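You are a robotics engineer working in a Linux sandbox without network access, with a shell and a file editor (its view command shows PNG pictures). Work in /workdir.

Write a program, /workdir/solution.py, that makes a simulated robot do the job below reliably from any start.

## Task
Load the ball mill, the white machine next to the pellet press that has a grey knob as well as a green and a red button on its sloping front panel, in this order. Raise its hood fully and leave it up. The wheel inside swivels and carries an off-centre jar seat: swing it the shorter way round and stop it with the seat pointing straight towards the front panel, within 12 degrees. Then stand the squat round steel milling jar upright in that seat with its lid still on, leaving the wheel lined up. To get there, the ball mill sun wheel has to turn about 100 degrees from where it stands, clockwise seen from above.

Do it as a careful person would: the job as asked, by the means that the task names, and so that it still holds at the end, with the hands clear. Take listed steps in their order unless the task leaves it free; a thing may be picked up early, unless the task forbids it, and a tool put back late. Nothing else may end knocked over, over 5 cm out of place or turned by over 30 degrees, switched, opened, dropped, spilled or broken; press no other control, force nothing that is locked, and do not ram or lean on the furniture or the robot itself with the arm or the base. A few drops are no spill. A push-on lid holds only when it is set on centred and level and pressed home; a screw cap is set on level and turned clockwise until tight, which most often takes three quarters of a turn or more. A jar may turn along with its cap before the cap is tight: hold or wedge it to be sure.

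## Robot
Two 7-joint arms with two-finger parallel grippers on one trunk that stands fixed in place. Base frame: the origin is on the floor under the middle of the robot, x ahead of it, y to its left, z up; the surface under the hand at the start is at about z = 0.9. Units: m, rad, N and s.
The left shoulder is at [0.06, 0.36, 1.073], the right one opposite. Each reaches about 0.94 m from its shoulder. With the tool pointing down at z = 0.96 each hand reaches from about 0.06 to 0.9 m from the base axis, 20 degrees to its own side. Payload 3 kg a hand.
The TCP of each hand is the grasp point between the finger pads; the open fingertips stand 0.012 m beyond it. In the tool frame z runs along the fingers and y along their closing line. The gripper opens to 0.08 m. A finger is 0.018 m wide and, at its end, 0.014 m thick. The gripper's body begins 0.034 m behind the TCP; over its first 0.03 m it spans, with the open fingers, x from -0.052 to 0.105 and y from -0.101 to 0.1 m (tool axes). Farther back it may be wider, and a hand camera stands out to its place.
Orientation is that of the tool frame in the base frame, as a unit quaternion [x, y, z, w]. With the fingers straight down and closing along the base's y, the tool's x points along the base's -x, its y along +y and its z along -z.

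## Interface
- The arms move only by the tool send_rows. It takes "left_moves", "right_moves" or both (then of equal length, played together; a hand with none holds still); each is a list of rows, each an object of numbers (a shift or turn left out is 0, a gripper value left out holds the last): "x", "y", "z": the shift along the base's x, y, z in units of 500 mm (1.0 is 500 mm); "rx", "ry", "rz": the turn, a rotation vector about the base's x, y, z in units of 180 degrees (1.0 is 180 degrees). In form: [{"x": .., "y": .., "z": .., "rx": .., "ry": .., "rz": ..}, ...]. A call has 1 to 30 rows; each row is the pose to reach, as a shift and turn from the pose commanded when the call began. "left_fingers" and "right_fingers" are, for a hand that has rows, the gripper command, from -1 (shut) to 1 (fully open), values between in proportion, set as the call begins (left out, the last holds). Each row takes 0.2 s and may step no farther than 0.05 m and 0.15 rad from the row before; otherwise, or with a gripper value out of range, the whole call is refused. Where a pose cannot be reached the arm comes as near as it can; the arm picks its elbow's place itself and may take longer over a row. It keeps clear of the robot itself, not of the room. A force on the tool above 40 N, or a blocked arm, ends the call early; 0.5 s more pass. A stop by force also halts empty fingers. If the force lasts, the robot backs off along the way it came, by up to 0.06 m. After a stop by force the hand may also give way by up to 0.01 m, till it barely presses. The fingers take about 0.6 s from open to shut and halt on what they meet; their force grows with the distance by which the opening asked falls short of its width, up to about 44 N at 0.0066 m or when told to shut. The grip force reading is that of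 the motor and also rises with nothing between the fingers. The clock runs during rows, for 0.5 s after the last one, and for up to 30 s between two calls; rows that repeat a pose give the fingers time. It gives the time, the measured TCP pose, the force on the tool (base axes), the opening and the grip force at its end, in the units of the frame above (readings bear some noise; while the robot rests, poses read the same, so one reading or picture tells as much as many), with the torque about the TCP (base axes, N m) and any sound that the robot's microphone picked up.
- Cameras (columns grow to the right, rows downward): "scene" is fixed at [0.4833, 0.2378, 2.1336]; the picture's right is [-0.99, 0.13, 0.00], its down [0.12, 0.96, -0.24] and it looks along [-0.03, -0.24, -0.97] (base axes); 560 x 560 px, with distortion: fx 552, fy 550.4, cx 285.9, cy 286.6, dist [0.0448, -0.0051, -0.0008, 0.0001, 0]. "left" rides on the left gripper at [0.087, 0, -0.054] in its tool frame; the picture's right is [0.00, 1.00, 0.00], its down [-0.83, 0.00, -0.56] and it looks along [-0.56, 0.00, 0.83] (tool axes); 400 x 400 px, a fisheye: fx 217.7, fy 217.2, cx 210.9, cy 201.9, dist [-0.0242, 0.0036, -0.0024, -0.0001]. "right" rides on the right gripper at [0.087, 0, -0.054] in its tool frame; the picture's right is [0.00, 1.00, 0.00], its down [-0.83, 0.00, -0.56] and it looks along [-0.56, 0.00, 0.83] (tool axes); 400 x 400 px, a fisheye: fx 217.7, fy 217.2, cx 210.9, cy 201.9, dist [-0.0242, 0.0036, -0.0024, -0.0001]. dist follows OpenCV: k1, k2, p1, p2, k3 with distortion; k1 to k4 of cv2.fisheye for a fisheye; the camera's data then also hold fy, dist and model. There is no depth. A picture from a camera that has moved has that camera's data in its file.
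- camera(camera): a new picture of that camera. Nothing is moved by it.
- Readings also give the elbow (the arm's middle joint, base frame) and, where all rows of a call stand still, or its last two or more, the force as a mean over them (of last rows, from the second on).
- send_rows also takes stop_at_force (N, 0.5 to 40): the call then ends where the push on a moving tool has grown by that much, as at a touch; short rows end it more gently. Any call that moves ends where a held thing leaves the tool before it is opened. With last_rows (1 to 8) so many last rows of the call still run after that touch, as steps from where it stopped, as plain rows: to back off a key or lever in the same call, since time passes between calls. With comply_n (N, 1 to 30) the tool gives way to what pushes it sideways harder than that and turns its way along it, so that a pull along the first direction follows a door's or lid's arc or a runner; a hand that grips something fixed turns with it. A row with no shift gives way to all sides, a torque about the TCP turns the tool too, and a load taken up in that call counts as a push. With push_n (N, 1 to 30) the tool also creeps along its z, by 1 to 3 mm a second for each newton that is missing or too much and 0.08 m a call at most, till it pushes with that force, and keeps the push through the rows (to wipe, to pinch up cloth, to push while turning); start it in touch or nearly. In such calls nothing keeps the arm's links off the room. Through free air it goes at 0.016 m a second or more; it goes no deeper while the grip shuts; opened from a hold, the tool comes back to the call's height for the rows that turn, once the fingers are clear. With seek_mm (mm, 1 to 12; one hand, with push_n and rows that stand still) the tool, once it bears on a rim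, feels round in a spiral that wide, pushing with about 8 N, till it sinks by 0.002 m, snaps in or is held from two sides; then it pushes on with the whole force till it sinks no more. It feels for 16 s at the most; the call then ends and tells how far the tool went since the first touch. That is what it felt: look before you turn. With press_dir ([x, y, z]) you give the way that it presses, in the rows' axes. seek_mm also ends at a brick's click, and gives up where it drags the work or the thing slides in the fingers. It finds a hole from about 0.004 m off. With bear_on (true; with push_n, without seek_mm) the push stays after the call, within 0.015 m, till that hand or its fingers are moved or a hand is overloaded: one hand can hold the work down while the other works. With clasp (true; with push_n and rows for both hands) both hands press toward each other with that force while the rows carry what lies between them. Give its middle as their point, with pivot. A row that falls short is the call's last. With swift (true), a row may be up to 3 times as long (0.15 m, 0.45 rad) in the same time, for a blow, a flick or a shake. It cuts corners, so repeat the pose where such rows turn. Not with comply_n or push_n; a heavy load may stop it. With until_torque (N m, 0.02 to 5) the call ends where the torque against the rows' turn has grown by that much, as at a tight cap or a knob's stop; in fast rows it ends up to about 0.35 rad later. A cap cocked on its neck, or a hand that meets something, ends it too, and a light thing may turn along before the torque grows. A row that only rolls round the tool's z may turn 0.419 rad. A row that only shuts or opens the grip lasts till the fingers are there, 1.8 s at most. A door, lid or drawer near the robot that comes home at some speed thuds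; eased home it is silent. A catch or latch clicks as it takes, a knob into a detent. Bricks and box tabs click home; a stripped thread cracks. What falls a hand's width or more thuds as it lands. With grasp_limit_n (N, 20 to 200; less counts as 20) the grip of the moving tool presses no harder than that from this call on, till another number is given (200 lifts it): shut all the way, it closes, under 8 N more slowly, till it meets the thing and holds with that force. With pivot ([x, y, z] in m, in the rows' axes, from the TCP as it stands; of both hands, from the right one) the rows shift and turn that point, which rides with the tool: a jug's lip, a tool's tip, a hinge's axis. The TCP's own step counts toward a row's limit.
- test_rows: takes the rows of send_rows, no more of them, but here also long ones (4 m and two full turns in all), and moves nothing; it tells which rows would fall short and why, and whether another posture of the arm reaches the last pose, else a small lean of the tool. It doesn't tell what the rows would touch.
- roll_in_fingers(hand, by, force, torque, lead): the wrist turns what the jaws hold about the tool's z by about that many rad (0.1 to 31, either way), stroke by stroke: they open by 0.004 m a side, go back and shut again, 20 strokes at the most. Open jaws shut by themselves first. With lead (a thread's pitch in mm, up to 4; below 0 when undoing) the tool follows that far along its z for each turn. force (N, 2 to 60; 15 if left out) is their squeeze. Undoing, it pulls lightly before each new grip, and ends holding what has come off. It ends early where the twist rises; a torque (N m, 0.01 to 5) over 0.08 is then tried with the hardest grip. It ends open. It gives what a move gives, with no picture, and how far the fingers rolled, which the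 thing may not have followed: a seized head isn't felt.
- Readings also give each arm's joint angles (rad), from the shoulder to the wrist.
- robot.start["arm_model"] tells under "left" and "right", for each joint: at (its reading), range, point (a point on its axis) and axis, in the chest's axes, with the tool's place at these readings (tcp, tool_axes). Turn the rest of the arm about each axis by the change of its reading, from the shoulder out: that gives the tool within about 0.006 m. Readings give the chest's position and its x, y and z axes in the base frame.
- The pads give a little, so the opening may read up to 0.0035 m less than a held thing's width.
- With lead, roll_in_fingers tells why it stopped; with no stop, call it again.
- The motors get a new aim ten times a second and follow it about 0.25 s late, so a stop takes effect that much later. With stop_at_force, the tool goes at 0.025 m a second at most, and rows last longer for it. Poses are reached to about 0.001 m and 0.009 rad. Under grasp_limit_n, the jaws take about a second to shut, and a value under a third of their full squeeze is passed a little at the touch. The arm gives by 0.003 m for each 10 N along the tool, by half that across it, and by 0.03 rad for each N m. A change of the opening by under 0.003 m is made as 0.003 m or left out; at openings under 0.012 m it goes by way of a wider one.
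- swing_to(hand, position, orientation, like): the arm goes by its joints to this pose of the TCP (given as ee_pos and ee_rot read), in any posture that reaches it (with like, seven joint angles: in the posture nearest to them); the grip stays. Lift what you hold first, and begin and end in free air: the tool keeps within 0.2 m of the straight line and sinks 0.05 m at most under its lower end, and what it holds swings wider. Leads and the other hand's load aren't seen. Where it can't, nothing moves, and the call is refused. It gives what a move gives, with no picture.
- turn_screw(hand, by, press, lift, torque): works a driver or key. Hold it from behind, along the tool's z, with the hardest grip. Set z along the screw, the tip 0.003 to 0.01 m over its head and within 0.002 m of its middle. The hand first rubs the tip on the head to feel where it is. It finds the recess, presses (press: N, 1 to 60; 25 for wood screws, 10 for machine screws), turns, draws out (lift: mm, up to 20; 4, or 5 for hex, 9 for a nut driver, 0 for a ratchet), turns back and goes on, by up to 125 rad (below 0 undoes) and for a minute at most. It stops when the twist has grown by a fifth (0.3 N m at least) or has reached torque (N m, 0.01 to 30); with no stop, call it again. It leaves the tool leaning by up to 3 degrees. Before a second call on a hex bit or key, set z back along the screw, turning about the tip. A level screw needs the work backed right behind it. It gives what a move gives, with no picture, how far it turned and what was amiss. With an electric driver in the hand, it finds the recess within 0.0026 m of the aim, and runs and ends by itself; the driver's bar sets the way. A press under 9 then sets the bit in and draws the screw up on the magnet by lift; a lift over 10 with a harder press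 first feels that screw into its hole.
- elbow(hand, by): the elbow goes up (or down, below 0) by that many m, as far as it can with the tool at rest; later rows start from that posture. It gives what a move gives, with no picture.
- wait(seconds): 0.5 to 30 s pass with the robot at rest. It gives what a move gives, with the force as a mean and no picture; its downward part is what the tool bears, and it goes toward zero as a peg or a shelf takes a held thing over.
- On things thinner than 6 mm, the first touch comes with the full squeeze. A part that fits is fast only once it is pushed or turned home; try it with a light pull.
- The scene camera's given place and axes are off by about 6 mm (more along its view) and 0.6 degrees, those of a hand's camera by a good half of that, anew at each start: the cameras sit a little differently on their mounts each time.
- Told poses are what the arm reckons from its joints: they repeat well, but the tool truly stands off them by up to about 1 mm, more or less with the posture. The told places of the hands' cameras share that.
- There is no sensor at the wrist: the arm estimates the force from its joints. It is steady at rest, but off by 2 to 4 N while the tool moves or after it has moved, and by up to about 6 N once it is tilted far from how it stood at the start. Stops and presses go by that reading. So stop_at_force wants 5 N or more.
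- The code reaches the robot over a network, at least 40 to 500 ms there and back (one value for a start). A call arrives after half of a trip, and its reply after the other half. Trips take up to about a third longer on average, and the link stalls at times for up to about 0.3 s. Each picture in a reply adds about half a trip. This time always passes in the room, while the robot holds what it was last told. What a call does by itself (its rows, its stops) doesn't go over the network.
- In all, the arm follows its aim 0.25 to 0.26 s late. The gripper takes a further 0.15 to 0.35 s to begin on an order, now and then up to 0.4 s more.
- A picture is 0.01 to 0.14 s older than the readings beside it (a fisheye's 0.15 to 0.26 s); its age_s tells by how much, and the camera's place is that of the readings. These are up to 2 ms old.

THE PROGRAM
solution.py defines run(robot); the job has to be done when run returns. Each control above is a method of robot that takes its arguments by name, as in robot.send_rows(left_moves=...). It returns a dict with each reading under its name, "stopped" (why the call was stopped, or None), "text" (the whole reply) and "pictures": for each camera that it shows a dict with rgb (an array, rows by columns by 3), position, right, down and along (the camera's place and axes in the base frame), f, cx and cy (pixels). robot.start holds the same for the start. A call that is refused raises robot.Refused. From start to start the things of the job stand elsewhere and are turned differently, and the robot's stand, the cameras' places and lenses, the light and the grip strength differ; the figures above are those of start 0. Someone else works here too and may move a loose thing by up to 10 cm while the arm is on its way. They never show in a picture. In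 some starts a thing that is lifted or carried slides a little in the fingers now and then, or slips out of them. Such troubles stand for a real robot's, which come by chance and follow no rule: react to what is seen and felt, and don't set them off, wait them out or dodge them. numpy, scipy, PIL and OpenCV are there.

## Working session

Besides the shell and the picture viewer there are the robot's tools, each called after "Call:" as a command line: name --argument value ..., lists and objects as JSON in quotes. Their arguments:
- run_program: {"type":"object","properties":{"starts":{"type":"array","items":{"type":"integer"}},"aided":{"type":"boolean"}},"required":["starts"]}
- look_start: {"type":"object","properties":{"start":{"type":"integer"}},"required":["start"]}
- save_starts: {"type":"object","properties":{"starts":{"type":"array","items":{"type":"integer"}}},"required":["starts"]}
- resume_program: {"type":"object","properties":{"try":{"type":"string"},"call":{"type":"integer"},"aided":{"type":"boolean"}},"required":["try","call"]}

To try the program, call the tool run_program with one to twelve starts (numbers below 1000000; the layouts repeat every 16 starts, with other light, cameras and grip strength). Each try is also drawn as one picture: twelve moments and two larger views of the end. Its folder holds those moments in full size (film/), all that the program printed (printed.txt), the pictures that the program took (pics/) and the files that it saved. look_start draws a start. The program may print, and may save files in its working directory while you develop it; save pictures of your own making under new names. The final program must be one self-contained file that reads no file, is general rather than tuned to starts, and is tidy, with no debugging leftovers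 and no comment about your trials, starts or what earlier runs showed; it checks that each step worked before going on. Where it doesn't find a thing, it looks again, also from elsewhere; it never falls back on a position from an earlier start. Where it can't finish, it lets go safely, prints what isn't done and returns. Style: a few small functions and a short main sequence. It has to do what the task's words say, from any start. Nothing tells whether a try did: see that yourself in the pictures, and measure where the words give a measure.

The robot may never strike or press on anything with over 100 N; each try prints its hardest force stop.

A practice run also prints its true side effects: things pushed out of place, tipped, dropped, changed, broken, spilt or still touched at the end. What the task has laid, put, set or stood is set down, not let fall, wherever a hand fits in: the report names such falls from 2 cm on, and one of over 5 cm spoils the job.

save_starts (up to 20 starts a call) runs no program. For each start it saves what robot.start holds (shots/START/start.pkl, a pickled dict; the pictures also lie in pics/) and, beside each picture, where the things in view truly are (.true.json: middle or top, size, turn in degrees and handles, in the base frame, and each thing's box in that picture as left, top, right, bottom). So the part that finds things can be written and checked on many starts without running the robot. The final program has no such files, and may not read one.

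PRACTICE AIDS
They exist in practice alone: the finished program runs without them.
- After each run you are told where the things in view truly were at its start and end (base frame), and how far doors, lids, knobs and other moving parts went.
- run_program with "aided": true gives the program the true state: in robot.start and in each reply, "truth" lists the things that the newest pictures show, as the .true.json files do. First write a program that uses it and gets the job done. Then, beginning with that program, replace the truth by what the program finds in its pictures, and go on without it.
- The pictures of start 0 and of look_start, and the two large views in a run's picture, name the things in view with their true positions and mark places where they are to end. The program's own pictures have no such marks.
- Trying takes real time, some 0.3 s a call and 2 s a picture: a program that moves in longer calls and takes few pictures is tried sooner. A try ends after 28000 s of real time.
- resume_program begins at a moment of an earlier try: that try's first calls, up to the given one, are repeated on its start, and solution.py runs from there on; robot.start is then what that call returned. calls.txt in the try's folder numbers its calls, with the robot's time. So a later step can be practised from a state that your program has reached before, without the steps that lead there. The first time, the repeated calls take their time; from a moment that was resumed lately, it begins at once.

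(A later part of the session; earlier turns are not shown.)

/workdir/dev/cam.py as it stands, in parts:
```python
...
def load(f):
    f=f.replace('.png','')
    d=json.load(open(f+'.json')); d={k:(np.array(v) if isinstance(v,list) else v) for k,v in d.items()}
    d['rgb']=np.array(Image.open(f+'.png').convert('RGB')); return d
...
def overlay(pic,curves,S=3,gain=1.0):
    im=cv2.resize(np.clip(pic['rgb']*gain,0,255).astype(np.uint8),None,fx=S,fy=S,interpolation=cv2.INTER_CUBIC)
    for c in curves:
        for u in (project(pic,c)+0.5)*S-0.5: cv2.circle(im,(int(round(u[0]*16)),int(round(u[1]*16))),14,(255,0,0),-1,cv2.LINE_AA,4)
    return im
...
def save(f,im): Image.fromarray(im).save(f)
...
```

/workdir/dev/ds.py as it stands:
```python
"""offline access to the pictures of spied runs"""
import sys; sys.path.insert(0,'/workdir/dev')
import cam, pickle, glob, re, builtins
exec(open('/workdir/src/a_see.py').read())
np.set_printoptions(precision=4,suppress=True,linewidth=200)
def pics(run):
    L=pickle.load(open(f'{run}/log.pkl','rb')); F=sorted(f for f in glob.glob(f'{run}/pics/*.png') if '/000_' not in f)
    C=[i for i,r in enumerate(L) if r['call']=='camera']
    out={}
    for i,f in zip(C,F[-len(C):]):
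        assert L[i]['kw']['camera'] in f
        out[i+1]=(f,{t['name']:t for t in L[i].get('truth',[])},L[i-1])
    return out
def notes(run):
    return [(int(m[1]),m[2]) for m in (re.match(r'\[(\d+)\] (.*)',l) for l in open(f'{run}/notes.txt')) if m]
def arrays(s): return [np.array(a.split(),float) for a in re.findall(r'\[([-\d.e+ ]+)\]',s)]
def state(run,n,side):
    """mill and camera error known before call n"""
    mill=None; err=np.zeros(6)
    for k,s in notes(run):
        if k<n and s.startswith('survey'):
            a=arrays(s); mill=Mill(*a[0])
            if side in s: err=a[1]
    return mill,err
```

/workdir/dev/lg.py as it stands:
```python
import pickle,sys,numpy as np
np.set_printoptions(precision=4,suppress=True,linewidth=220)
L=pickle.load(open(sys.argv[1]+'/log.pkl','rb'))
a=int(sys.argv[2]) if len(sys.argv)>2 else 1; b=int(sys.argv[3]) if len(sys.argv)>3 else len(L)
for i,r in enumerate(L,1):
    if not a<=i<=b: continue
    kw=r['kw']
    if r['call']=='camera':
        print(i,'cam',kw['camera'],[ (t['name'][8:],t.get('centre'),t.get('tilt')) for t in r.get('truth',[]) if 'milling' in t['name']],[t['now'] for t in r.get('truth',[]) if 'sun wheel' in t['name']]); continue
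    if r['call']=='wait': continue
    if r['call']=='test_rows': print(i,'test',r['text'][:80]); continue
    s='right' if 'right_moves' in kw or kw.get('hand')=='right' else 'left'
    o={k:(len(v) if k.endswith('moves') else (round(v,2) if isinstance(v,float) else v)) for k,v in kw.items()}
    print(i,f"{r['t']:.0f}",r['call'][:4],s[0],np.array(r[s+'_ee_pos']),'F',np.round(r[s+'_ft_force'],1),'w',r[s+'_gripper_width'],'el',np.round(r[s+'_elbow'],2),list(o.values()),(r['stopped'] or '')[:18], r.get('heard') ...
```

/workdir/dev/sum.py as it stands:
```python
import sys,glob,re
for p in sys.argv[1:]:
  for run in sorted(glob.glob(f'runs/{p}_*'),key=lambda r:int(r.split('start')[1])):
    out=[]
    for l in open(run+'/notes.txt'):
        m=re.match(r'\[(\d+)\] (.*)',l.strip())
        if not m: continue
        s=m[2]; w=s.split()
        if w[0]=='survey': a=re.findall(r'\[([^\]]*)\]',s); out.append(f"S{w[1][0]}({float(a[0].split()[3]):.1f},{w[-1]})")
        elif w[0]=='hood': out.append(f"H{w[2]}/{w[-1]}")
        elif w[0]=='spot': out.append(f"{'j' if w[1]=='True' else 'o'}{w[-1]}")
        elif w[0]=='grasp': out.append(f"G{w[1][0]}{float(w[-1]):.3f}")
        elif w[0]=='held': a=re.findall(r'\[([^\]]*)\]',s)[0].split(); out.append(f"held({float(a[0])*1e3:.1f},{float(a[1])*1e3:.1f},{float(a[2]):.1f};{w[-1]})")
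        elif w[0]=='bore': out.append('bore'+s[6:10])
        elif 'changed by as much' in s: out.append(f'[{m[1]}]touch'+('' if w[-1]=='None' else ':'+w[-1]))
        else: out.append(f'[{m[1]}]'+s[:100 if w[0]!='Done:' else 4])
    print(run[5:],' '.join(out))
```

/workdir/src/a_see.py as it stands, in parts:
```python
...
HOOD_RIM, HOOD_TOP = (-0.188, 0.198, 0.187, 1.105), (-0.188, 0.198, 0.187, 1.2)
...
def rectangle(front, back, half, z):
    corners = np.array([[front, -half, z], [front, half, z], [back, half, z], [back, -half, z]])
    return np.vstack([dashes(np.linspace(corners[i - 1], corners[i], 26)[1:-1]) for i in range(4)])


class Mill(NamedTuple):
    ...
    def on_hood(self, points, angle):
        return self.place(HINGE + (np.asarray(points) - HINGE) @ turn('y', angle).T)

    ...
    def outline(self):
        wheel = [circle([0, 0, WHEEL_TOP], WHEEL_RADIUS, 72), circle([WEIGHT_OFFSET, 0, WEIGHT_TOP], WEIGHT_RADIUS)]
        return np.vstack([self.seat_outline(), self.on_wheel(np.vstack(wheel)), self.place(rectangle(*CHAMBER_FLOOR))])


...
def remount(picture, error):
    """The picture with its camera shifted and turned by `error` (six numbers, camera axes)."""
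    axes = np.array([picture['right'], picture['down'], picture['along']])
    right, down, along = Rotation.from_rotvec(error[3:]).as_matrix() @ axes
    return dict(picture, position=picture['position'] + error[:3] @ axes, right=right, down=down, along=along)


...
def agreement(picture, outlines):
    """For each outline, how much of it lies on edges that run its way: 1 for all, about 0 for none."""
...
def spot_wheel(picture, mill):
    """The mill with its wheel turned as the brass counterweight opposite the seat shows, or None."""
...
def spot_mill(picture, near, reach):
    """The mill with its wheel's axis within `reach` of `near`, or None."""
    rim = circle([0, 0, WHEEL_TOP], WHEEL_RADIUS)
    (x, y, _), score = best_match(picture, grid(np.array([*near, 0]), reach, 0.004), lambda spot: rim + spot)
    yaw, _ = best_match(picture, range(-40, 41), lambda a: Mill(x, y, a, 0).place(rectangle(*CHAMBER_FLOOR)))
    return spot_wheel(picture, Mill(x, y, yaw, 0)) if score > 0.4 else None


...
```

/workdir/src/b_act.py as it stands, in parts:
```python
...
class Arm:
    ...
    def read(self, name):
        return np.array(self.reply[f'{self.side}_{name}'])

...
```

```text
truly, at the start (base frame, m): ball mill hood middle [0.664, 0.08, 1.164], turned to -0.0 degrees (shut 0.0, open 100.0); ball mill sun wheel middle [0.66, 0.082, 1.086], turned to 100.0 degrees (shut 0.0, open 360.0); milling jar middle [0.307, -0.18, 0.926], turned -90.0 degrees; ball mill jar seat top [0.672, 0.011, 1.09], turned 10.0 degrees; pellet press pump lever middle [0.611, 0.489, 1.185], turned to -0.0 degrees (shut 0.0, open 38.0); pellet press guard door middle [0.544, 0.653, 1.143], turned to 0.0 degrees (shut 0.0, open 110.0); ball mill power switch middle [0.41, 0.23, 1.026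], turned to -0.0 degrees (shut 0.0, open 36.0); sealed slurry tube cap middle [0.377, -0.345, 1.012], turned -90.0 degrees; sealed slurry tube cap middle [0.377, -0.395, 1.012], turned -90.0 degrees; roller mixer motor switch middle [0.649, -0.265, 0.967], turned to -0.0 degrees (shut 0.0, open 36.0); sealed slurry tube cap middle [0.377, -0.445, 1.012], turned -90.0 degrees; roller mixer front roller middle [0.732, -0.402, 0.97], turned to 0.0 degrees (shut 0.0, open 360.0); roller mixer rear roller middle [0.768, -0.402, 0.97], turned to 0.0 degrees (shut 0.0, open 360.0); ball mill speed knob middle [0.413, 0.14, 1.02], turned to 0.0 degrees (shut 0.0, open 180.0); roller mixer middle [0.749, -0.37, 0.955], turned -90.0 degrees; pellet press ram middle [0.65, 0.66, 1.05], slid to -0.0 (shut 0.0, open 0.025)
truly, at the end (base frame, m): ball mill hood middle [0.962, 0.08, 1.296], turned to 100.0 degrees (shut 0.0, open 100.0); ball mill sun wheel middle [0.662, 0.08, 1.086], turned to 2.3 degrees (shut 0.0, open 360.0); milling jar middle [0.591, 0.079, 1.117], turned -27.0 degrees; ball mill jar seat top [0.59, 0.077, 1.09], turned -88.0 degrees; pellet press guard door middle [0.544, 0.653, 1.143], turned to 0.0 degrees (shut 0.0, open 110.0); pellet press pump lever middle [0.611, 0.489, 1.185], turned to -0.0 degrees (shut 0.0, open 38.0); sealed slurry tube cap middle [0.377, -0.445, 1.012], turned -90.0 degrees; sealed slurry tube cap middle [0.377, -0.395, 1.012], turned -90.0 degrees; bench centrifuge power switch middle [0.504, -0.67, 1.046], turned to -0.0 degrees (shut 0.0, open 36.0); sealed slurry tube cap middle [0.377, -0.345, 1.012], turned -90.0 degrees
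truly, parts that move: ball mill hood turns from 0 (shut) to 100 (open) degrees: -0 at the start, -0 to 100 on the way, 100 at the end; ball mill sun wheel turns from 0 (shut) to 360 (open) degrees: 100 at the start, 2.3 to 100 on the way, 2.3 at the end; pellet press pump lever turns from 0 (shut) to 38 (open) degrees: -0 at the start, -0 to -0 on the way, -0 at the end; pellet press guard door turns from 0 (shut) to 110 (open) degrees: 0 at the start, 0 to 0 on the way, 0 at the end; ball mill power switch turns from 0 (shut) to 36 (open) degrees: -0 at the start, -0 to -0 on the way, -0 at the end; roller mixer motor switch turns from 0 (shut) to 36 (open) degrees: -0 at the start, -0 to -0 on the way, -0 at the end; roller mixer front roller turns from 0 (shut) to 360 (open) degrees: 0 at the start, 0 to 0 on the way, 0 at the end; roller mixer rear roller turns from 0 (shut) to 360 (open) degrees: 0 at the start, 0 to 0 on the way, 0 at the end

start 7: the program ran to its end; ended at 189 s after 86 calls; force stops 0; side effects: none; picture: runs/031_start7/film.png
truly, at the start (base frame, m): ball mill hood middle [0.614, 0.13, 1.164], turned to -0.0 degrees (shut 0.0, open 100.0); ball mill sun wheel middle [0.61, 0.132, 1.086], turned to 100.0 degrees (shut 0.0, open 360.0); milling jar middle [0.31, -0.301, 0.926], turned -90.0 degrees; ball mill jar seat top [0.622, 0.061, 1.09], turned 10.0 degrees; pellet press pump lever middle [0.561, 0.539, 1.185], turned to -0.0 degrees (shut 0.0, open 38.0); powder jar middle [0.777, -0.297, 1.585], turned -103.0 degrees; roller mixer front roller middle [0.682, -0.352, 0.97], turned to 0.0 degrees (shut 0.0, open 360.0); ball mill power switch middle [0.36, 0.28, 1.026], turned to -0.0 degrees (shut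 0.0, open 36.0); roller mixer rear roller middle [0.718, -0.352, 0.97], turned to 0.0 degrees (shut 0.0, open 360.0); sealed slurry tube cap middle [0.38, -0.466, 1.012], turned -90.0 degrees; roller mixer motor switch middle [0.599, -0.215, 0.967], turned to -0.0 degrees (shut 0.0, open 36.0); sealed slurry tube cap middle [0.38, -0.516, 1.012], turned -90.0 degrees; bench centrifuge power switch middle [0.454, -0.62, 1.046], turned to -0.0 degrees (shut 0.0, open 36.0); roller mixer middle [0.699, -0.32, 0.955], turned -90.0 degrees; pellet press guard door middle [0.494, 0.703, 1.143], turned to 0.0 degrees (shut 0.0, open 110.0); powder jar middle [0.797, -0.222, 1.595], turned -76.0 degrees
truly, at the end (base frame, m): ball mill hood middle [0.912, 0.13, 1.296], turned to 100.0 degrees (shut 0.0, open 100.0); ball mill sun wheel middle [0.612, 0.13, 1.086], turned to -0.9 degrees (shut 0.0, open 360.0); milling jar middle [0.54, 0.129, 1.117], turned -45.0 degrees; ball mill jar seat top [0.54, 0.131, 1.09], turned -91.0 degrees; pellet press pump lever middle [0.561, 0.539, 1.185], turned to -0.0 degrees (shut 0.0, open 38.0); pellet press guard door middle [0.494, 0.703, 1.143], turned to 0.0 degrees (shut 0.0, open 110.0); bench centrifuge power switch middle [0.454, -0.62, 1.046], turned to -0.0 degrees (shut 0.0, open 36.0); sealed slurry tube cap middle [0.38, -0.516, 1.012], turned -90.0 degrees; sealed slurry tube cap middle [0.38, -0.566, 1.012], turned -90.0 degrees; sealed slurry tube cap middle [0.38, -0.466, 1.012], turned -90.0 degrees; bench centrifuge start button middle [0.449, -0.72, 1.016], slid to -0.0 (shut 0.0, open 0.003)
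truly, parts that move: ball mill hood turns from 0 (shut) to 100 (open) degrees: -0 at the start, -0 to 100 on the way, 100 at the end; ball mill sun wheel turns from 0 (shut) to 360 (open) degrees: 100 at the start, -0.9 to 100 on the way, -0.9 at the end; pellet press pump lever turns from 0 (shut) to 38 (open) degrees: -0 at the start, -0 to -0 on the way, -0 at the end; roller mixer front roller turns from 0 (shut) to 360 (open) degrees: 0 at the start, 0 to 0 on the way, 0 at the end; ball mill power switch turns from 0 (shut) to 36 (open) degrees: -0 at the start, -0 to -0 on the way, -0 at the end; roller mixer rear roller turns from 0 (shut) to 360 (open) degrees: 0 at the start, 0 to 0 on the way, 0 at the end; roller mixer motor switch turns from 0 (shut) to 36 (open) degrees: -0 at the start, -0 to -0 on the way, -0 at the end; bench centrifuge power switch turns from 0 (shut) to 36 (open) degrees: -0 at the start, -0 to -0 on the way, -0 at the end

start 8: the program ran to its end; ended at 165 s after 87 calls; force stops 0; side effects: none; picture: runs/031_start8/film.png
truly, at the start (base frame, m): ball mill hood middle [0.664, 0.18, 1.164], turned to -0.0 degrees (shut 0.0, open 100.0); ball mill sun wheel middle [0.66, 0.182, 1.086], turned to 100.0 degrees (shut 0.0, open 360.0); milling jar middle [0.36, -0.273, 0.926], turned -90.0 degrees; ball mill jar seat top [0.672, 0.111, 1.09], turned 10.0 degrees; pellet press pump lever middle [0.611, 0.589, 1.185], turned to -0.0 degrees (shut 0.0, open 38.0); ball mill power switch middle [0.41, 0.33, 1.026], turned to -0.0 degrees (shut 0.0, open 36.0); sealed slurry tube cap middle [0.43, -0.438, 1.012], turned -90.0 degrees; bench centrifuge power switch middle [0.504, -0.57, 1.046],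 turned to -0.0 degrees (shut 0.0, open 36.0); ball mill speed knob middle [0.413, 0.24, 1.02], turned to 0.0 degrees (shut 0.0, open 180.0); sealed slurry tube cap middle [0.43, -0.488, 1.012], turned -90.0 degrees; sealed slurry tube cap middle [0.43, -0.538, 1.012], turned -90.0 degrees; roller mixer front roller middle [0.732, -0.302, 0.97], turned to 0.0 degrees (shut 0.0, open 360.0); sealed slurry tube middle [0.43, -0.438, 0.955], turned -90.0 degrees; roller mixer rear roller middle [0.768, -0.302, 0.97], turned to 0.0 degrees (shut 0.0, open 360.0); roller mixer motor switch middle [0.649, -0.165, 0.967], turned to -0.0 degrees (shut 0.0, open 36.0); sealed slurry tube middle [0.43, -0.488, 0.955], turned -90.0 degrees
truly, at the end (base frame, m): ball mill hood middle [0.962, 0.18, 1.296], turned to 100.0 degrees (shut 0.0, open 100.0); ball mill sun wheel middle [0.662, 0.18, 1.086], turned to 0.6 degrees (shut 0.0, open 360.0); milling jar middle [0.591, 0.18, 1.117], turned -43.0 degrees; ball mill jar seat top [0.59, 0.179, 1.09], turned -89.0 degrees; pellet press pump lever middle [0.611, 0.589, 1.185], turned to -0.0 degrees (shut 0.0, open 38.0); bench centrifuge power switch middle [0.504, -0.57, 1.046], turned to -0.0 degrees (shut 0.0, open 36.0); sealed slurry tube cap middle [0.43, -0.538, 1.012], turned -90.0 degrees; pellet press guard door middle [0.544, 0.753, 1.143], turned to 0.0 degrees (shut 0.0, open 110.0); sealed slurry tube cap middle [0.43, -0.488, 1.012], turned -90.0 degrees; sealed slurry tube cap middle [0.43, -0.438, 1.012], turned -90.0 degrees; ball mill power switch middle [0.41, 0.33, 1.026], turned to -0.0 degrees (shut 0.0, open 36.0); bench centrifuge start button middle [0.499, -0.67, 1.016], slid to -0.0 (shut 0.0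, open 0.003)
truly, parts that move: ball mill hood turns from 0 (shut) to 100 (open) degrees: -0 at the start, -0 to 100 on the way, 100 at the end; ball mill sun wheel turns from 0 (shut) to 360 (open) degrees: 100 at the start, 0.5 to 100 on the way, 0.6 at the end; pellet press pump lever turns from 0 (shut) to 38 (open) degrees: -0 at the start, -0 to -0 on the way, -0 at the end; ball mill power switch turns from 0 (shut) to 36 (open) degrees: -0 at the start, -0 to -0 on the way, -0 at the end; bench centrifuge power switch turns from 0 (shut) to 36 (open) degrees: -0 at the start, -0 to -0 on the way, -0 at the end; ball mill speed knob turns from 0 (shut) to 180 (open) degrees: 0 at the start, 0 to 0 on the way, 0 at the end; roller mixer front roller turns from 0 (shut) to 360 (open) degrees: 0 at the start, 0 to 0 on the way, 0 at the end; roller mixer rear roller turns from 0 (shut) to 360 (open) degrees: 0 at the start, 0 to 0 on the way, 0 at the end

start 9: the program ran to its end; ended at 167 s after 86 calls; force stops 0; side effects: none; picture: runs/031_start9/film.png
truly, at the start (base frame, m): ball mill hood middle [0.664, 0.08, 1.164], turned to -0.0 degrees (shut 0.0, open 100.0); ball mill sun wheel middle [0.66, 0.082, 1.086], turned to 100.0 degrees (shut 0.0, open 360.0); milling jar middle [0.36, -0.23, 0.926], turned -90.0 degrees; ball mill jar seat top [0.672, 0.011, 1.09], turned 10.0 degrees; pellet press pump lever middle [0.611, 0.489, 1.185], turned to -0.0 degrees (shut 0.0, open 38.0); sealed slurry tube cap middle [0.43, -0.395, 1.012], turned -90.0 degrees; pellet press guard door middle [0.544, 0.653, 1.143], turned to 0.0 degrees (shut 0.0, open 110.0); sealed slurry tube cap middle [0.43, -0.445, 1.012], turned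 -90.0 degrees; ball mill power switch middle [0.41, 0.23, 1.026], turned to -0.0 degrees (shut 0.0, open 36.0); sealed slurry tube cap middle [0.43, -0.495, 1.012], turned -90.0 degrees; roller mixer motor switch middle [0.649, -0.265, 0.967], turned to -0.0 degrees (shut 0.0, open 36.0); roller mixer front roller middle [0.732, -0.402, 0.97], turned to 0.0 degrees (shut 0.0, open 360.0); sealed slurry tube middle [0.43, -0.395, 0.955], turned -90.0 degrees; sealed slurry tube middle [0.43, -0.445, 0.955], turned -90.0 degrees; roller mixer rear roller middle [0.768, -0.402, 0.97], turned to 0.0 degrees (shut 0.0, open 360.0); ball mill speed knob middle [0.413, 0.14, 1.02], turned to 0.0 degrees (shut 0.0, open 180.0)
truly, at the end (base frame, m): ball mill hood middle [0.962, 0.08, 1.296], turned to 100.0 degrees (shut 0.0, open 100.0); ball mill sun wheel middle [0.662, 0.08, 1.086], turned to 0.7 degrees (shut 0.0, open 360.0); milling jar middle [0.591, 0.077, 1.117], turned -53.0 degrees; ball mill jar seat top [0.59, 0.079, 1.09], turned -89.0 degrees; pellet press guard door middle [0.544, 0.653, 1.143], turned to 0.0 degrees (shut 0.0, open 110.0); pellet press pump lever middle [0.611, 0.489, 1.185], turned to -0.0 degrees (shut 0.0, open 38.0); sealed slurry tube cap middle [0.43, -0.495, 1.012], turned -90.0 degrees; sealed slurry tube cap middle [0.43, -0.445, 1.012], turned -90.0 degrees; bench centrifuge power switch middle [0.504, -0.67, 1.046], turned to -0.0 degrees (shut 0.0, open 36.0); sealed slurry tube cap middle [0.43, -0.395, 1.012], turned -90.0 degrees
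truly, parts that move: ball mill hood turns from 0 (shut) to 100 (open) degrees: -0 at the start, -0 to 100 on the way, 100 at the end; ball mill sun wheel turns from 0 (shut) to 360 (open) degrees: 100 at the start, 0.7 to 100 on the way, 0.7 at the end; pellet press pump lever turns from 0 (shut) to 38 (open) degrees: -0 at the start, -0 to -0 on the way, -0 at the end; pellet press guard door turns from 0 (shut) to 110 (open) degrees: 0 at the start, 0 to 0 on the way, 0 at the end; ball mill power switch turns from 0 (shut) to 36 (open) degrees: -0 at the start, -0 to -0 on the way, -0 at the end; roller mixer motor switch turns from 0 (shut) to 36 (open) degrees: -0 at the start, -0 to -0 on the way, -0 at the end; roller mixer front roller turns from 0 (shut) to 360 (open) degrees: 0 at the start, 0 to 0 on the way, 0 at the end; roller mixer rear roller turns from 0 (shut) to 360 (open) degrees: 0 at the start, 0 to 0 on the way, 0 at the end

start 10: the program ran to its end; ended at 267 s after 144 calls; force stops 0; side effects: none; picture: runs/031_start10/film.png
truly, at the start (base frame, m): ball mill hood middle [0.614, 0.13, 1.164], turned to -0.0 degrees (shut 0.0, open 100.0); ball mill sun wheel middle [0.61, 0.132, 1.086], turned to 100.0 degrees (shut 0.0, open 360.0); milling jar middle [0.31, -0.282, 0.926], turned -90.0 degrees; ball mill jar seat top [0.622, 0.061, 1.09], turned 10.0 degrees; pellet press pump lever middle [0.561, 0.539, 1.185], turned to -0.0 degrees (shut 0.0, open 38.0); roller mixer front roller middle [0.682, -0.352, 0.97], turned to 0.0 degrees (shut 0.0, open 360.0); ball mill power switch middle [0.36, 0.28, 1.026], turned to -0.0 degrees (shut 0.0, open 36.0); sealed slurry tube cap middle [0.38, -0.447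, 1.012], turned -90.0 degrees; roller mixer rear roller middle [0.718, -0.352, 0.97], turned to 0.0 degrees (shut 0.0, open 360.0); roller mixer motor switch middle [0.599, -0.215, 0.967], turned to -0.0 degrees (shut 0.0, open 36.0); sealed slurry tube cap middle [0.38, -0.497, 1.012], turned -90.0 degrees; bench centrifuge power switch middle [0.454, -0.62, 1.046], turned to -0.0 degrees (shut 0.0, open 36.0); roller mixer middle [0.699, -0.32, 0.955], turned -90.0 degrees; pellet press guard door middle [0.494, 0.703, 1.143], turned to 0.0 degrees (shut 0.0, open 110.0); ball mill speed knob middle [0.363, 0.19, 1.02], turned to 0.0 degrees (shut 0.0, open 180.0); sealed slurry tube cap middle [0.38, -0.547, 1.012], turned -90.0 degrees
truly, at the end (base frame, m): ball mill hood middle [0.912, 0.13, 1.296], turned to 100.0 degrees (shut 0.0, open 100.0); ball mill sun wheel middle [0.612, 0.13, 1.086], turned to 3.3 degrees (shut 0.0, open 360.0); milling jar middle [0.54, 0.126, 1.117], turned -46.0 degrees; ball mill jar seat top [0.54, 0.126, 1.09], turned -87.0 degrees; pellet press pump lever middle [0.561, 0.539, 1.185], turned to -0.0 degrees (shut 0.0, open 38.0); pellet press guard door middle [0.494, 0.703, 1.143], turned to 0.0 degrees (shut 0.0, open 110.0); bench centrifuge power switch middle [0.454, -0.62, 1.046], turned to -0.0 degrees (shut 0.0, open 36.0); sealed slurry tube cap middle [0.38, -0.547, 1.012], turned -90.0 degrees; sealed slurry tube cap middle [0.38, -0.497, 1.012], turned -90.0 degrees; sealed slurry tube cap middle [0.38, -0.447, 1.012], turned -90.0 degrees; bench centrifuge start button middle [0.449, -0.72, 1.016], slid to -0.0 (shut 0.0, open 0.003)
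truly, parts that move: ball mill hood turns from 0 (shut) to 100 (open) degrees: -0 at the start, -0 to 100 on the way, 100 at the end; ball mill sun wheel turns from 0 (shut) to 360 (open) degrees: 100 at the start, 3 to 100 on the way, 3.3 at the end; pellet press pump lever turns from 0 (shut) to 38 (open) degrees: -0 at the start, -0 to -0 on the way, -0 at the end; roller mixer front roller turns from 0 (shut) to 360 (open) degrees: 0 at the start, 0 to 0 on the way, 0 at the end; ball mill power switch turns from 0 (shut) to 36 (open) degrees: -0 at the start, -0 to -0 on the way, -0 at the end; roller mixer rear roller turns from 0 (shut) to 360 (open) degrees: 0 at the start, 0 to 0 on the way, 0 at the end; roller mixer motor switch turns from 0 (shut) to 36 (open) degrees: -0 at the start, -0 to -0 on the way, -0 at the end; bench centrifuge power switch turns from 0 (shut) to 36 (open) degrees: -0 at the start, -0 to -0 on the way, -0 at the end

start 11: the program ran to its end; ended at 336 s after 162 calls; force stops 0; side effects: none; picture: runs/031_start11/film.png
truly, at the start (base frame, m): ball mill hood middle [0.664, 0.18, 1.164], turned to -0.0 degrees (shut 0.0, open 100.0); ball mill sun wheel middle [0.66, 0.182, 1.086], turned to 100.0 degrees (shut 0.0, open 360.0); milling jar middle [0.434, -0.08, 0.926], turned -90.0 degrees; ball mill jar seat top [0.672, 0.111, 1.09], turned 10.0 degrees; pellet press pump lever middle [0.611, 0.589, 1.185], turned to -0.0 degrees (shut 0.0, open 38.0); sealed slurry tube cap middle [0.504, -0.345, 1.012], turned -90.0 degrees; sealed slurry tube cap middle [0.504, -0.295, 1.012], turned -90.0 degrees; sealed slurry tube cap middle [0.504, -0.245, 1.012], turned -90.0 degrees; ball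 mill power switch middle [0.41, 0.33, 1.026], turned to -0.0 degrees (shut 0.0, open 36.0); bench centrifuge power switch middle [0.504, -0.57, 1.046], turned to -0.0 degrees (shut 0.0, open 36.0); ball mill speed knob middle [0.413, 0.24, 1.02], turned to 0.0 degrees (shut 0.0, open 180.0); sealed slurry tube middle [0.504, -0.345, 0.955], turned -90.0 degrees; sealed slurry tube middle [0.504, -0.295, 0.955], turned -90.0 degrees; sealed slurry tube middle [0.504, -0.245, 0.955], turned -90.0 degrees; roller mixer front roller middle [0.732, -0.302, 0.97], turned to 0.0 degrees (shut 0.0, open 360.0); tube rack middle [0.504, -0.32, 0.925], turned -90.0 degrees
truly, at the end (base frame, m): ball mill hood middle [0.962, 0.18, 1.296], turned to 100.0 degrees (shut 0.0, open 100.0); ball mill sun wheel middle [0.662, 0.18, 1.086], turned to -0.1 degrees (shut 0.0, open 360.0); milling jar middle [0.589, 0.182, 1.117], turned -71.0 degrees; ball mill jar seat top [0.59, 0.18, 1.09], turned -90.0 degrees; pellet press pump lever middle [0.611, 0.589, 1.185], turned to -0.0 degrees (shut 0.0, open 38.0); bench centrifuge power switch middle [0.504, -0.57, 1.046], turned to -0.0 degrees (shut 0.0, open 36.0); pellet press guard door middle [0.544, 0.753, 1.143], turned to 0.0 degrees (shut 0.0, open 110.0); ball mill power switch middle [0.41, 0.33, 1.026], turned to -0.0 degrees (shut 0.0, open 36.0)
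truly, parts that move: ball mill hood turns from 0 (shut) to 100 (open) degrees: -0 at the start, -0 to 100 on the way, 100 at the end; ball mill sun wheel turns from 0 (shut) to 360 (open) degrees: 100 at the start, -0.1 to 100 on the way, -0.1 at the end; pellet press pump lever turns from 0 (shut) to 38 (open) degrees: -0 at the start, -0 to -0 on the way, -0 at the end; ball mill power switch turns from 0 (shut) to 36 (open) degrees: -0 at the start, -0 to -0 on the way, -0 at the end; bench centrifuge power switch turns from 0 (shut) to 36 (open) degrees: -0 at the start, -0 to -0 on the way, -0 at the end; ball mill speed knob turns from 0 (shut) to 180 (open) degrees: 0 at the start, 0 to 0 on the way, 0 at the end; roller mixer front roller turns from 0 (shut) to 360 (open) degrees: 0 at the start, 0 to 0 on the way, 0 at the end; roller mixer rear roller turns from 0 (shut) to 360 (open) degrees: 0 at the start, 0 to 0 on the way, 0 at the end

start 12: the program ran to its end; ended at 161 s after 86 calls; force stops 0; side effects: none; picture: runs/031_start12/film.png
truly, at the start (base frame, m): ball mill hood middle [0.664, 0.08, 1.164], turned to -0.0 degrees (shut 0.0, open 100.0); ball mill sun wheel middle [0.66, 0.082, 1.086], turned to 100.0 degrees (shut 0.0, open 360.0); milling jar middle [0.401, -0.18, 0.926], turned -90.0 degrees; ball mill jar seat top [0.672, 0.011, 1.09], turned 10.0 degrees; pellet press pump lever middle [0.611, 0.489, 1.185], turned to -0.0 degrees (shut 0.0, open 38.0); sealed slurry tube cap middle [0.471, -0.345, 1.012], turned -90.0 degrees; sealed slurry tube cap middle [0.471, -0.395, 1.012], turned -90.0 degrees; sealed slurry tube cap middle [0.471, -0.445, 1.012], turned -90.0 degrees; pellet press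 guard door middle [0.544, 0.653, 1.143], turned to 0.0 degrees (shut 0.0, open 110.0); ball mill power switch middle [0.41, 0.23, 1.026], turned to -0.0 degrees (shut 0.0, open 36.0); roller mixer motor switch middle [0.649, -0.265, 0.967], turned to -0.0 degrees (shut 0.0, open 36.0); sealed slurry tube middle [0.471, -0.345, 0.955], turned -90.0 degrees; sealed slurry tube middle [0.471, -0.395, 0.955], turned -90.0 degrees; roller mixer front roller middle [0.732, -0.402, 0.97], turned to 0.0 degrees (shut 0.0, open 360.0); sealed slurry tube middle [0.471, -0.445, 0.955], turned -90.0 degrees; roller mixer rear roller middle [0.768, -0.402, 0.97], turned to 0.0 degrees (shut 0.0, open 360.0)
truly, at the end (base frame, m): ball mill hood middle [0.962, 0.08, 1.296], turned to 100.0 degrees (shut 0.0, open 100.0); ball mill sun wheel middle [0.662, 0.08, 1.086], turned to 2.5 degrees (shut 0.0, open 360.0); milling jar middle [0.591, 0.076, 1.117], turned -161.0 degrees; ball mill jar seat top [0.59, 0.077, 1.09], turned -87.0 degrees; pellet press guard door middle [0.544, 0.653, 1.143], turned to 0.0 degrees (shut 0.0, open 110.0); pellet press pump lever middle [0.611, 0.489, 1.185], turned to -0.0 degrees (shut 0.0, open 38.0); bench centrifuge power switch middle [0.504, -0.67, 1.046], turned to -0.0 degrees (shut 0.0, open 36.0); sealed slurry tube cap middle [0.471, -0.445, 1.012], turned -90.0 degrees; sealed slurry tube cap middle [0.471, -0.395, 1.012], turned -90.0 degrees
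truly, parts that move: ball mill hood turns from 0 (shut) to 100 (open) degrees: -0 at the start, -0 to 100 on the way, 100 at the end; ball mill sun wheel turns from 0 (shut) to 360 (open) degrees: 100 at the start, 2.3 to 100 on the way, 2.5 at the end; pellet press pump lever turns from 0 (shut) to 38 (open) degrees: -0 at the start, -0 to -0 on the way, -0 at the end; pellet press guard door turns from 0 (shut) to 110 (open) degrees: 0 at the start, 0 to 0 on the way, 0 at the end; ball mill power switch turns from 0 (shut) to 36 (open) degrees: -0 at the start, -0 to -0 on the way, -0 at the end; roller mixer motor switch turns from 0 (shut) to 36 (open) degrees: -0 at the start, -0 to -0 on the way, -0 at the end; roller mixer front roller turns from 0 (shut) to 360 (open) degrees: 0 at the start, 0 to 0 on the way, 0 at the end; roller mixer rear roller turns from 0 (shut) to 360 (open) degrees: 0 at the start, 0 to 0 on the way, 0 at the end

start 13: the program ran to its end; ended at 48 s after 32 calls; force stops 0; side effects: none; picture: runs/031_start13/film.png
truly, at the start (base frame, m): ball mill hood middle [0.614, 0.13, 1.164], turned to -0.0 degrees (shut 0.0, open 100.0); ball mill sun wheel middle [0.61, 0.132, 1.086], turned to 100.0 degrees (shut 0.0, open 360.0); milling jar middle [0.348, -0.13, 0.926], turned -90.0 degrees; ball mill jar seat top [0.622, 0.061, 1.09], turned 10.0 degrees; pellet press pump lever middle [0.561, 0.539, 1.185], turned to -0.0 degrees (shut 0.0, open 38.0); sealed slurry tube cap middle [0.418, -0.345, 1.012], turned -90.0 degrees; sealed slurry tube cap middle [0.418, -0.395, 1.012], turned -90.0 degrees; sealed slurry tube cap middle [0.418, -0.295, 1.012], turned -90.0 degrees; roller mixer front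 roller middle [0.682, -0.352, 0.97], turned to 0.0 degrees (shut 0.0, open 360.0); ball mill power switch middle [0.36, 0.28, 1.026], turned to -0.0 degrees (shut 0.0, open 36.0); roller mixer rear roller middle [0.718, -0.352, 0.97], turned to 0.0 degrees (shut 0.0, open 360.0); roller mixer motor switch middle [0.599, -0.215, 0.967], turned to -0.0 degrees (shut 0.0, open 36.0); sealed slurry tube middle [0.418, -0.345, 0.955], turned -90.0 degrees; sealed slurry tube middle [0.418, -0.395, 0.955], turned -90.0 degrees; bench centrifuge power switch middle [0.454, -0.62, 1.046], turned to -0.0 degrees (shut 0.0, open 36.0); roller mixer middle [0.699, -0.32, 0.955], turned -90.0 degrees
truly, at the end (base frame, m): ball mill hood middle [0.614, 0.13, 1.164], turned to -0.0 degrees (shut 0.0, open 100.0); ball mill sun wheel middle [0.61, 0.132, 1.086], turned to 100.0 degrees (shut 0.0, open 360.0); milling jar middle [0.348, -0.13, 0.926], turned -90.0 degrees; ball mill jar seat top [0.622, 0.061, 1.09], turned 10.0 degrees; pellet press pump lever middle [0.561, 0.539, 1.185], turned to -0.0 degrees (shut 0.0, open 38.0); pellet press guard door middle [0.494, 0.703, 1.143], turned to 0.0 degrees (shut 0.0, open 110.0); bench centrifuge power switch middle [0.454, -0.62, 1.046], turned to -0.0 degrees (shut 0.0, open 36.0); sealed slurry tube cap middle [0.418, -0.395, 1.012], turned -90.0 degrees; bench centrifuge start button middle [0.449, -0.72, 1.016], slid to -0.0 (shut 0.0, open 0.003)
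truly, parts that move: ball mill hood turns from 0 (shut) to 100 (open) degrees: -0 at the start, -0 to -0 on the way, -0 at the end; ball mill sun wheel turns from 0 (shut) to 360 (open) degrees: 100 at the start, 100 to 100 on the way, 100 at the end; pellet press pump lever turns from 0 (shut) to 38 (open) degrees: -0 at the start, -0 to -0 on the way, -0 at the end; roller mixer front roller turns from 0 (shut) to 360 (open) degrees: 0 at the start, 0 to 0 on the way, 0 at the end; ball mill power switch turns from 0 (shut) to 36 (open) degrees: -0 at the start, -0 to -0 on the way, -0 at the end; roller mixer rear roller turns from 0 (shut) to 360 (open) degrees: 0 at the start, 0 to 0 on the way, 0 at the end; roller mixer motor switch turns from 0 (shut) to 36 (open) degrees: -0 at the start, -0 to -0 on the way, -0 at the end; bench centrifuge power switch turns from 0 (shut) to 36 (open) degrees: -0 at the start, -0 to -0 on the way, -0 at the end

start 15: the program ran to its end; ended at 167 s after 79 calls; force stops 0; side effects: none; picture: runs/031_start15/film.png
truly, at the start (base frame, m): ball mill hood middle [0.664, 0.08, 1.164], turned to -0.0 degrees (shut 0.0, open 100.0); ball mill sun wheel middle [0.66, 0.082, 1.086], turned to 100.0 degrees (shut 0.0, open 360.0); milling jar middle [0.36, -0.222, 0.926], turned -90.0 degrees; ball mill jar seat top [0.672, 0.011, 1.09], turned 10.0 degrees; pellet press pump lever middle [0.611, 0.489, 1.185], turned to -0.0 degrees (shut 0.0, open 38.0); sealed slurry tube cap middle [0.43, -0.387, 1.012], turned -90.0 degrees; sealed slurry tube cap middle [0.43, -0.437, 1.012], turned -90.0 degrees; pellet press guard door middle [0.544, 0.653, 1.143], turned to 0.0 degrees (shut 0.0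, open 110.0); ball mill power switch middle [0.41, 0.23, 1.026], turned to -0.0 degrees (shut 0.0, open 36.0); sealed slurry tube cap middle [0.43, -0.487, 1.012], turned -90.0 degrees; roller mixer motor switch middle [0.649, -0.265, 0.967], turned to -0.0 degrees (shut 0.0, open 36.0); roller mixer front roller middle [0.732, -0.402, 0.97], turned to 0.0 degrees (shut 0.0, open 360.0); sealed slurry tube middle [0.43, -0.387, 0.955], turned -90.0 degrees; sealed slurry tube middle [0.43, -0.437, 0.955], turned -90.0 degrees; roller mixer rear roller middle [0.768, -0.402, 0.97], turned to 0.0 degrees (shut 0.0, open 360.0); ball mill speed knob middle [0.413, 0.14, 1.02], turned to 0.0 degrees (shut 0.0, open 180.0)
truly, at the end (base frame, m): ball mill hood middle [0.664, 0.08, 1.164], turned to -0.0 degrees (shut 0.0, open 100.0); ball mill sun wheel middle [0.66, 0.082, 1.086], turned to 100.0 degrees (shut 0.0, open 360.0); milling jar middle [0.36, -0.222, 0.926], turned -90.0 degrees; ball mill jar seat top [0.672, 0.011, 1.09], turned 10.0 degrees; pellet press guard door middle [0.544, 0.653, 1.143], turned to 0.0 degrees (shut 0.0, open 110.0); pellet press pump lever middle [0.611, 0.489, 1.185], turned to -0.0 degrees (shut 0.0, open 38.0); sealed slurry tube cap middle [0.43, -0.487, 1.012], turned -90.0 degrees; sealed slurry tube cap middle [0.43, -0.437, 1.012], turned -90.0 degrees; bench centrifuge power switch middle [0.504, -0.67, 1.046], turned to -0.0 degrees (shut 0.0, open 36.0); sealed slurry tube cap middle [0.43, -0.387, 1.012], turned -90.0 degrees
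truly, parts that move: ball mill hood turns from 0 (shut) to 100 (open) degrees: -0 at the start, -0 to -0 on the way, -0 at the end; ball mill sun wheel turns from 0 (shut) to 360 (open) degrees: 100 at the start, 100 to 100 on the way, 100 at the end; pellet press pump lever turns from 0 (shut) to 38 (open) degrees: -0 at the start, -0 to -0 on the way, -0 at the end; pellet press guard door turns from 0 (shut) to 110 (open) degrees: 0 at the start, 0 to 0 on the way, 0 at the end; ball mill power switch turns from 0 (shut) to 36 (open) degrees: -0 at the start, -0 to -0 on the way, -0 at the end; roller mixer motor switch turns from 0 (shut) to 36 (open) degrees: -0 at the start, -0 to -0 on the way, -0 at the end; roller mixer front roller turns from 0 (shut) to 360 (open) degrees: 0 at the start, 0 to 0 on the way, 0 at the end; roller mixer rear roller turns from 0 (shut) to 360 (open) degrees: 0 at the start, 0 to 0 on the way, 0 at the end
```

```bash
cd /workdir && python3 dev/sum.py 031; python3 dev/lg.py runs/031_start15 20 42 | cut -c1-150
```

```text
031_start0 Sl(100.3,0.63) H0.0/0.67 H73.5/0.75 [35]touch H103.5/0.86 Sl(3.0,0.74) j0.99 j0.97 Gl0.030 j0.87 held(2.5,-0.7,-0.0;0.45) j0.84 bore0.42 [86]Done
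031_start2 Sl(100.2,0.67) H0.0/0.64 H74.5/0.71 [35]touch H103.5/0.85 Sl(2.8,0.75) j0.98 j0.96 Gl0.030 j0.81 held(1.0,-0.0,0.3;0.55) j0.82 bore0.32 [86]Done
031_start4 Sl(100.2,0.69) H0.0/0.63 H74.5/0.68 [35]touch H102.5/0.85 Sl(0.2,0.76) j0.98 j0.97 Gl0.030 j0.87 held(1.3,2.6,-0.0;0.64) j0.87 bore0.36 [86]Done
031_start5 Sl(100.4,0.68) H0.0/0.63 H76.0/0.70 [35]touch H103.5/0.84 Sl(2.2,0.73) j0.99 j0.96 Gl0.030 j0.95 held(1.7,-0.4,0.2;0.45) j0.79 bore0.29 [86]Done
031_start7 Sl(100.3,0.68) H0.0/0.64 H74.0/0.71 [35]touch H103.5/0.75 Sl(-0.5,0.76) j0.98 j0.96 Gl0.030 j0.88 held(0.5,-0.8,0.3;0.42) j0.78 bore0.30 [86]Done
031_start8 Sl(100.2,0.69) H0.0/0.61 H77.0/0.71 [35]touch H103.5/0.84 Sl(0.7,0.72) j0.97 j0.96 Gl0.030 j0.85 held(0.7,1.8,0.1;0.53) j0.82 bore0.37 [87]Done
031_start9 Sl(100.2,0.65) H0.0/0.58 H74.0/0.77 [35]touch H103.5/0.81 Sl(0.8,0.72) j0.99 j0.96 Gl0.030 j0.84 held(0.2,-0.8,0.3;0.46) j0.81 bore0.32 [86]Done
031_start10 Sl(100.3,0.68) H0.0/0.64 H73.5/0.70 [35]touch H103.5/0.84 Sl(3.0,0.76) j0.93 j0.34 Gl-1.000 j0.35 bore0.75 j0.41 bore0.83 j0.47 bore0.84 Sl(2.9,0.75) j0.93 j0.34 Gl-1.000 j0.39 bore0.77 j0.4 bore0.87 j0.37 bore0.89 Sl(3.0,0.74) j0.98 j0.98 Gl0.030 j0.87 held(0.7,-0.4,0.2;0.56) j0.84 bore0.35 [144]Done
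031_start11 Sl(100.1,0.68) H0.0/0.61 H76.5/0.73 [35]touch H103.0/0.81 Sl(-0.1,0.7) j0.94 j0.33 Gl-1.000 j0.37 bore0.72 j0.37 bore0.76 j0.32 bore0.76 Sl(-0.0,0.73) j0.98 Sr(-0.4,0.73) j0.99 Gr0.011 j0.98 Sl(-0.0,0.73) j0.99 j0.97 Gl0.030 j0.85 held(1.0,-1.0,-0.5;0.48) j0.78 bore0.26 [162]Done
031_start12 Sl(100.4,0.67) H0.0/0.62 H75.5/0.73 [35]touch H103.5/0.83 Sl(2.4,0.75) j0.99 j0.96 Gl0.006 j0.98 held(0.1,-0.6,0.7;0.49) j0.83 bore0.39 [86]Done
031_start13 Sl(116.3,0.17) Sl(110.4,0.17) [28]Not done: raising the hood, lining up the wheel, standing the jar in the seat (the wheel could not b
031_start15 Sl(100.5,0.63) H12.0/0.62 H12.0/0.62 H12.0/0.60 H12.0/0.63 H12.0/0.61 H12.0/0.64 H12.0/0.63 [75]Not done: raising the hood, lining up the wheel, standing the jar in the seat (the hood would not go
20 36 send l [0.4002 0.0814 1.3598] F [0.6 0.  0.4] w 0.0 el [-0.15  0.31  1.32] [9, -1.0]  
22 cam left [('jar', [0.36, -0.222, 0.926], 0)] [100.0]
23 41 send l [0.3985 0.0812 1.2755] F [1.4 1.  2.2] w 0.04 el [-0.13  0.38  1.34] [14, 0.0]  
24 43 send l [0.4576 0.0814 1.2388] F [0.2 0.7 2.2] w 0.04 el [-0.09  0.34  1.36] [8]  
25 47 send l [0.4579 0.081  1.2388] F [0.8 1.1 1.9] w 0.0 el [-0.09  0.34  1.37] [4, 20, -1.0]  
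26 49 send l [0.4579 0.081  1.2388] F [0.7 1.1 1.8] w 0.0352 el [-0.09  0.34  1.37] [4, -0.12]  
27 50 send l [0.3988 0.0812 1.2757] F [1.7 1.7 0.7] w 0.0352 el [-0.13  0.37  1.34] [4]  
28 54 send l [0.4011 0.0808 1.3603] F [1.1 0.5 1.2] w 0.0 el [-0.15  0.3   1.32] [14, -1.0]  
30 cam left [('jar', [0.36, -0.222, 0.926], 0)] [100.0]
31 59 send l [0.3982 0.0808 1.2751] F [1.6 1.4 1.7] w 0.04 el [-0.13  0.38  1.34] [14, 0.0]  
32 62 send l [0.4581 0.081  1.239 ] F [0.3 0.2 2.1] w 0.04 el [-0.08  0.34  1.36] [8]  
33 65 send l [0.4581 0.0811 1.239 ] F [0.5 0.3 2.1] w 0.0 el [-0.08  0.34  1.37] [4, 20, -1.0]  
34 67 send l [0.458  0.0811 1.239 ] F [0.4 0.2 2.1] w 0.0352 el [-0.08  0.34  1.37] [4, -0.12]  
35 68 send l [0.399  0.0816 1.2754] F [ 0.6 -0.2  2.3] w 0.0352 el [-0.13  0.37  1.34] [4]  
36 72 send l [0.4016 0.0811 1.3602] F [2.3 0.6 0.3] w 0.0 el [-0.15  0.31  1.32] [14, -1.0]  
38 cam left [('jar', [0.36, -0.222, 0.926], 0)] [100.0]
39 77 send l [0.3985 0.0814 1.2752] F [0.6 1.3 2.6] w 0.04 el [-0.13  0.38  1.34] [14, 0.0]  
40 79 send l [0.4578 0.0814 1.2388] F [0.8 0.2 1.7] w 0.04 el [-0.09  0.33  1.36] [7]  
41 82 send l [0.4577 0.0811 1.2383] F [1.  0.4 1.7] w 0.0 el [-0.09  0.33  1.36] [4, 20, -1.0]  
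42 84 send l [0.4577 0.0811 1.2383] F [1.1 0.4 1.7] w 0.0352 el [-0.09  0.33  1.36] [4, -0.12]  
```

```bash
cd /workdir && grep -h "spot" runs/031_start10/notes.txt runs/031_start11/notes.txt | head -20; cat runs/031_start13/notes.txt; cat > dev/s1.py <<'E'
exec(open('/workdir/dev/ds.py').read())
ims=[]
def add(p,curves,gain=1.2): ims.append(cv2.resize(cam.overlay(p,curves,S=3,gain=gain),(640,640),interpolation=cv2.INTER_AREA))
run='runs/031_start13'; P=pics(run); print(sorted(P))
K=sorted(P)
p=cam.load(P[K[0]][0]); m=spot_mill(p,(0.65,0.1),0.35); print(m); add(p,[m.outline()[:,0]])
p=cam.load(P[K[1]][0]); m=spot_mill(p,m[:2],0.05); print(m); add(p,[m.outline()[:,0]])
p=cam.load(P[K[4]][0]); print(spot_wheel(p,m)); add(p,[spot_wheel(p,m).outline()[:,0]])
run='runs/031_start15'; P=pics(run); mill,err=state(run,22,'left'); p=remount(cam.load(P[22][0]),err)
box = np.vstack([rectangle(*HOOD_RIM), rectangle(*HOOD_TOP)])
print(np.round(agreement(p,[mill.on_hood(box,a) for a in np.arange(-2,16,0.5)]),2))
add(p,[mill.on_hood(box,0)[:,0]]); add(p,[mill.on_hood(box,12)[:,0]])
run='runs/031_start10'; P=pics(run); k=[k for k in P if 'scene' in P[k][0]][1]; add(cam.load(P[k][0]),[]); print(P[k][1].get('milling jar'))
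cam.save('dev/a.png',np.vstack([np.hstack(ims[:3]),np.hstack(ims[3:])]))
E
python3 dev/s1.py
```

```text
[57] spot True [0.7565 0.1384 0.9   ] 0.93
[61] spot True [0.7271 0.0653 0.9   ] 0.34
[65] spot True [0.5329 0.1351 1.09  ] 0.35
[68] spot True [0.5302 0.1133 1.09  ] 0.41
[71] spot True [0.528  0.1354 1.09  ] 0.47
[86] spot True [0.7566 0.1373 0.9   ] 0.93
[90] spot True [0.6962 0.1052 0.9   ] 0.34
[94] spot True [0.5328 0.1348 1.09  ] 0.39
[97] spot True [0.531  0.1139 1.09  ] 0.4
[100] spot True [0.5445 0.1395 1.09  ] 0.37
[115] spot True [ 0.3177 -0.2843  0.9   ] 0.98
[120] spot True [ 0.3087 -0.2824  0.9   ] 0.98
[126] spot True [ 0.3095 -0.2829  0.9   ] 0.87
[142] spot True [0.5401 0.1251 1.09  ] 0.84
[57] spot True [0.7693 0.2065 0.9   ] 0.94
[61] spot True [0.7787 0.1375 0.9   ] 0.33
[65] spot True [0.5833 0.1857 1.09  ] 0.37
[68] spot True [0.5858 0.1708 1.09  ] 0.37
[71] spot True [0.5832 0.188  1.09  ] 0.32
[86] spot True [ 0.4321 -0.0863  0.9   ] 0.98
[19] survey left [  0.6483   0.1699  16.7057 116.277 ] [ 0.0065 -0.0054  0.0059  0.0222  0.0103  0.0085] 0.17
[28] survey left [  0.6493   0.1644  15.9223 110.4491] [-0.0008  0.0058  0.0073 -0.0063 -0.0046 -0.0022] 0.17
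[28] Not done: raising the hood, lining up the wheel, standing the jar in the seat (the wheel could not be measured).
[5, 9, 13, 16, 19, 22, 25, 28]
Mill(x=np.float64(0.5960000000000003), y=np.float64(0.14200000000000038), yaw=0, wheel=98)
Mill(x=np.float64(0.6460000000000004), y=np.float64(0.16800000000000043), yaw=16, wheel=123)
Mill(x=np.float64(0.6460000000000004), y=np.float64(0.16800000000000043), yaw=16, wheel=124)
[0.56 0.6  0.68 0.68 0.56 0.59 0.46 0.29 0.25 0.24 0.26 0.3  0.29 0.29 0.32 0.36 0.39 0.38 0.42 0.37 0.33 0.33 0.38 0.38 0.42 0.45 0.47 0.47 0.62 0.57 0.44 0.44 0.37 0.26 0.26 0.22]
{'name': 'milling jar', 'centre': [0.31, -0.282, 0.926], 'size': [0.064, 0.064, 0.053], 'yaw': -90.0, 'tilt': 0, 'foot_top_z': [0.9, 0.953]}
```

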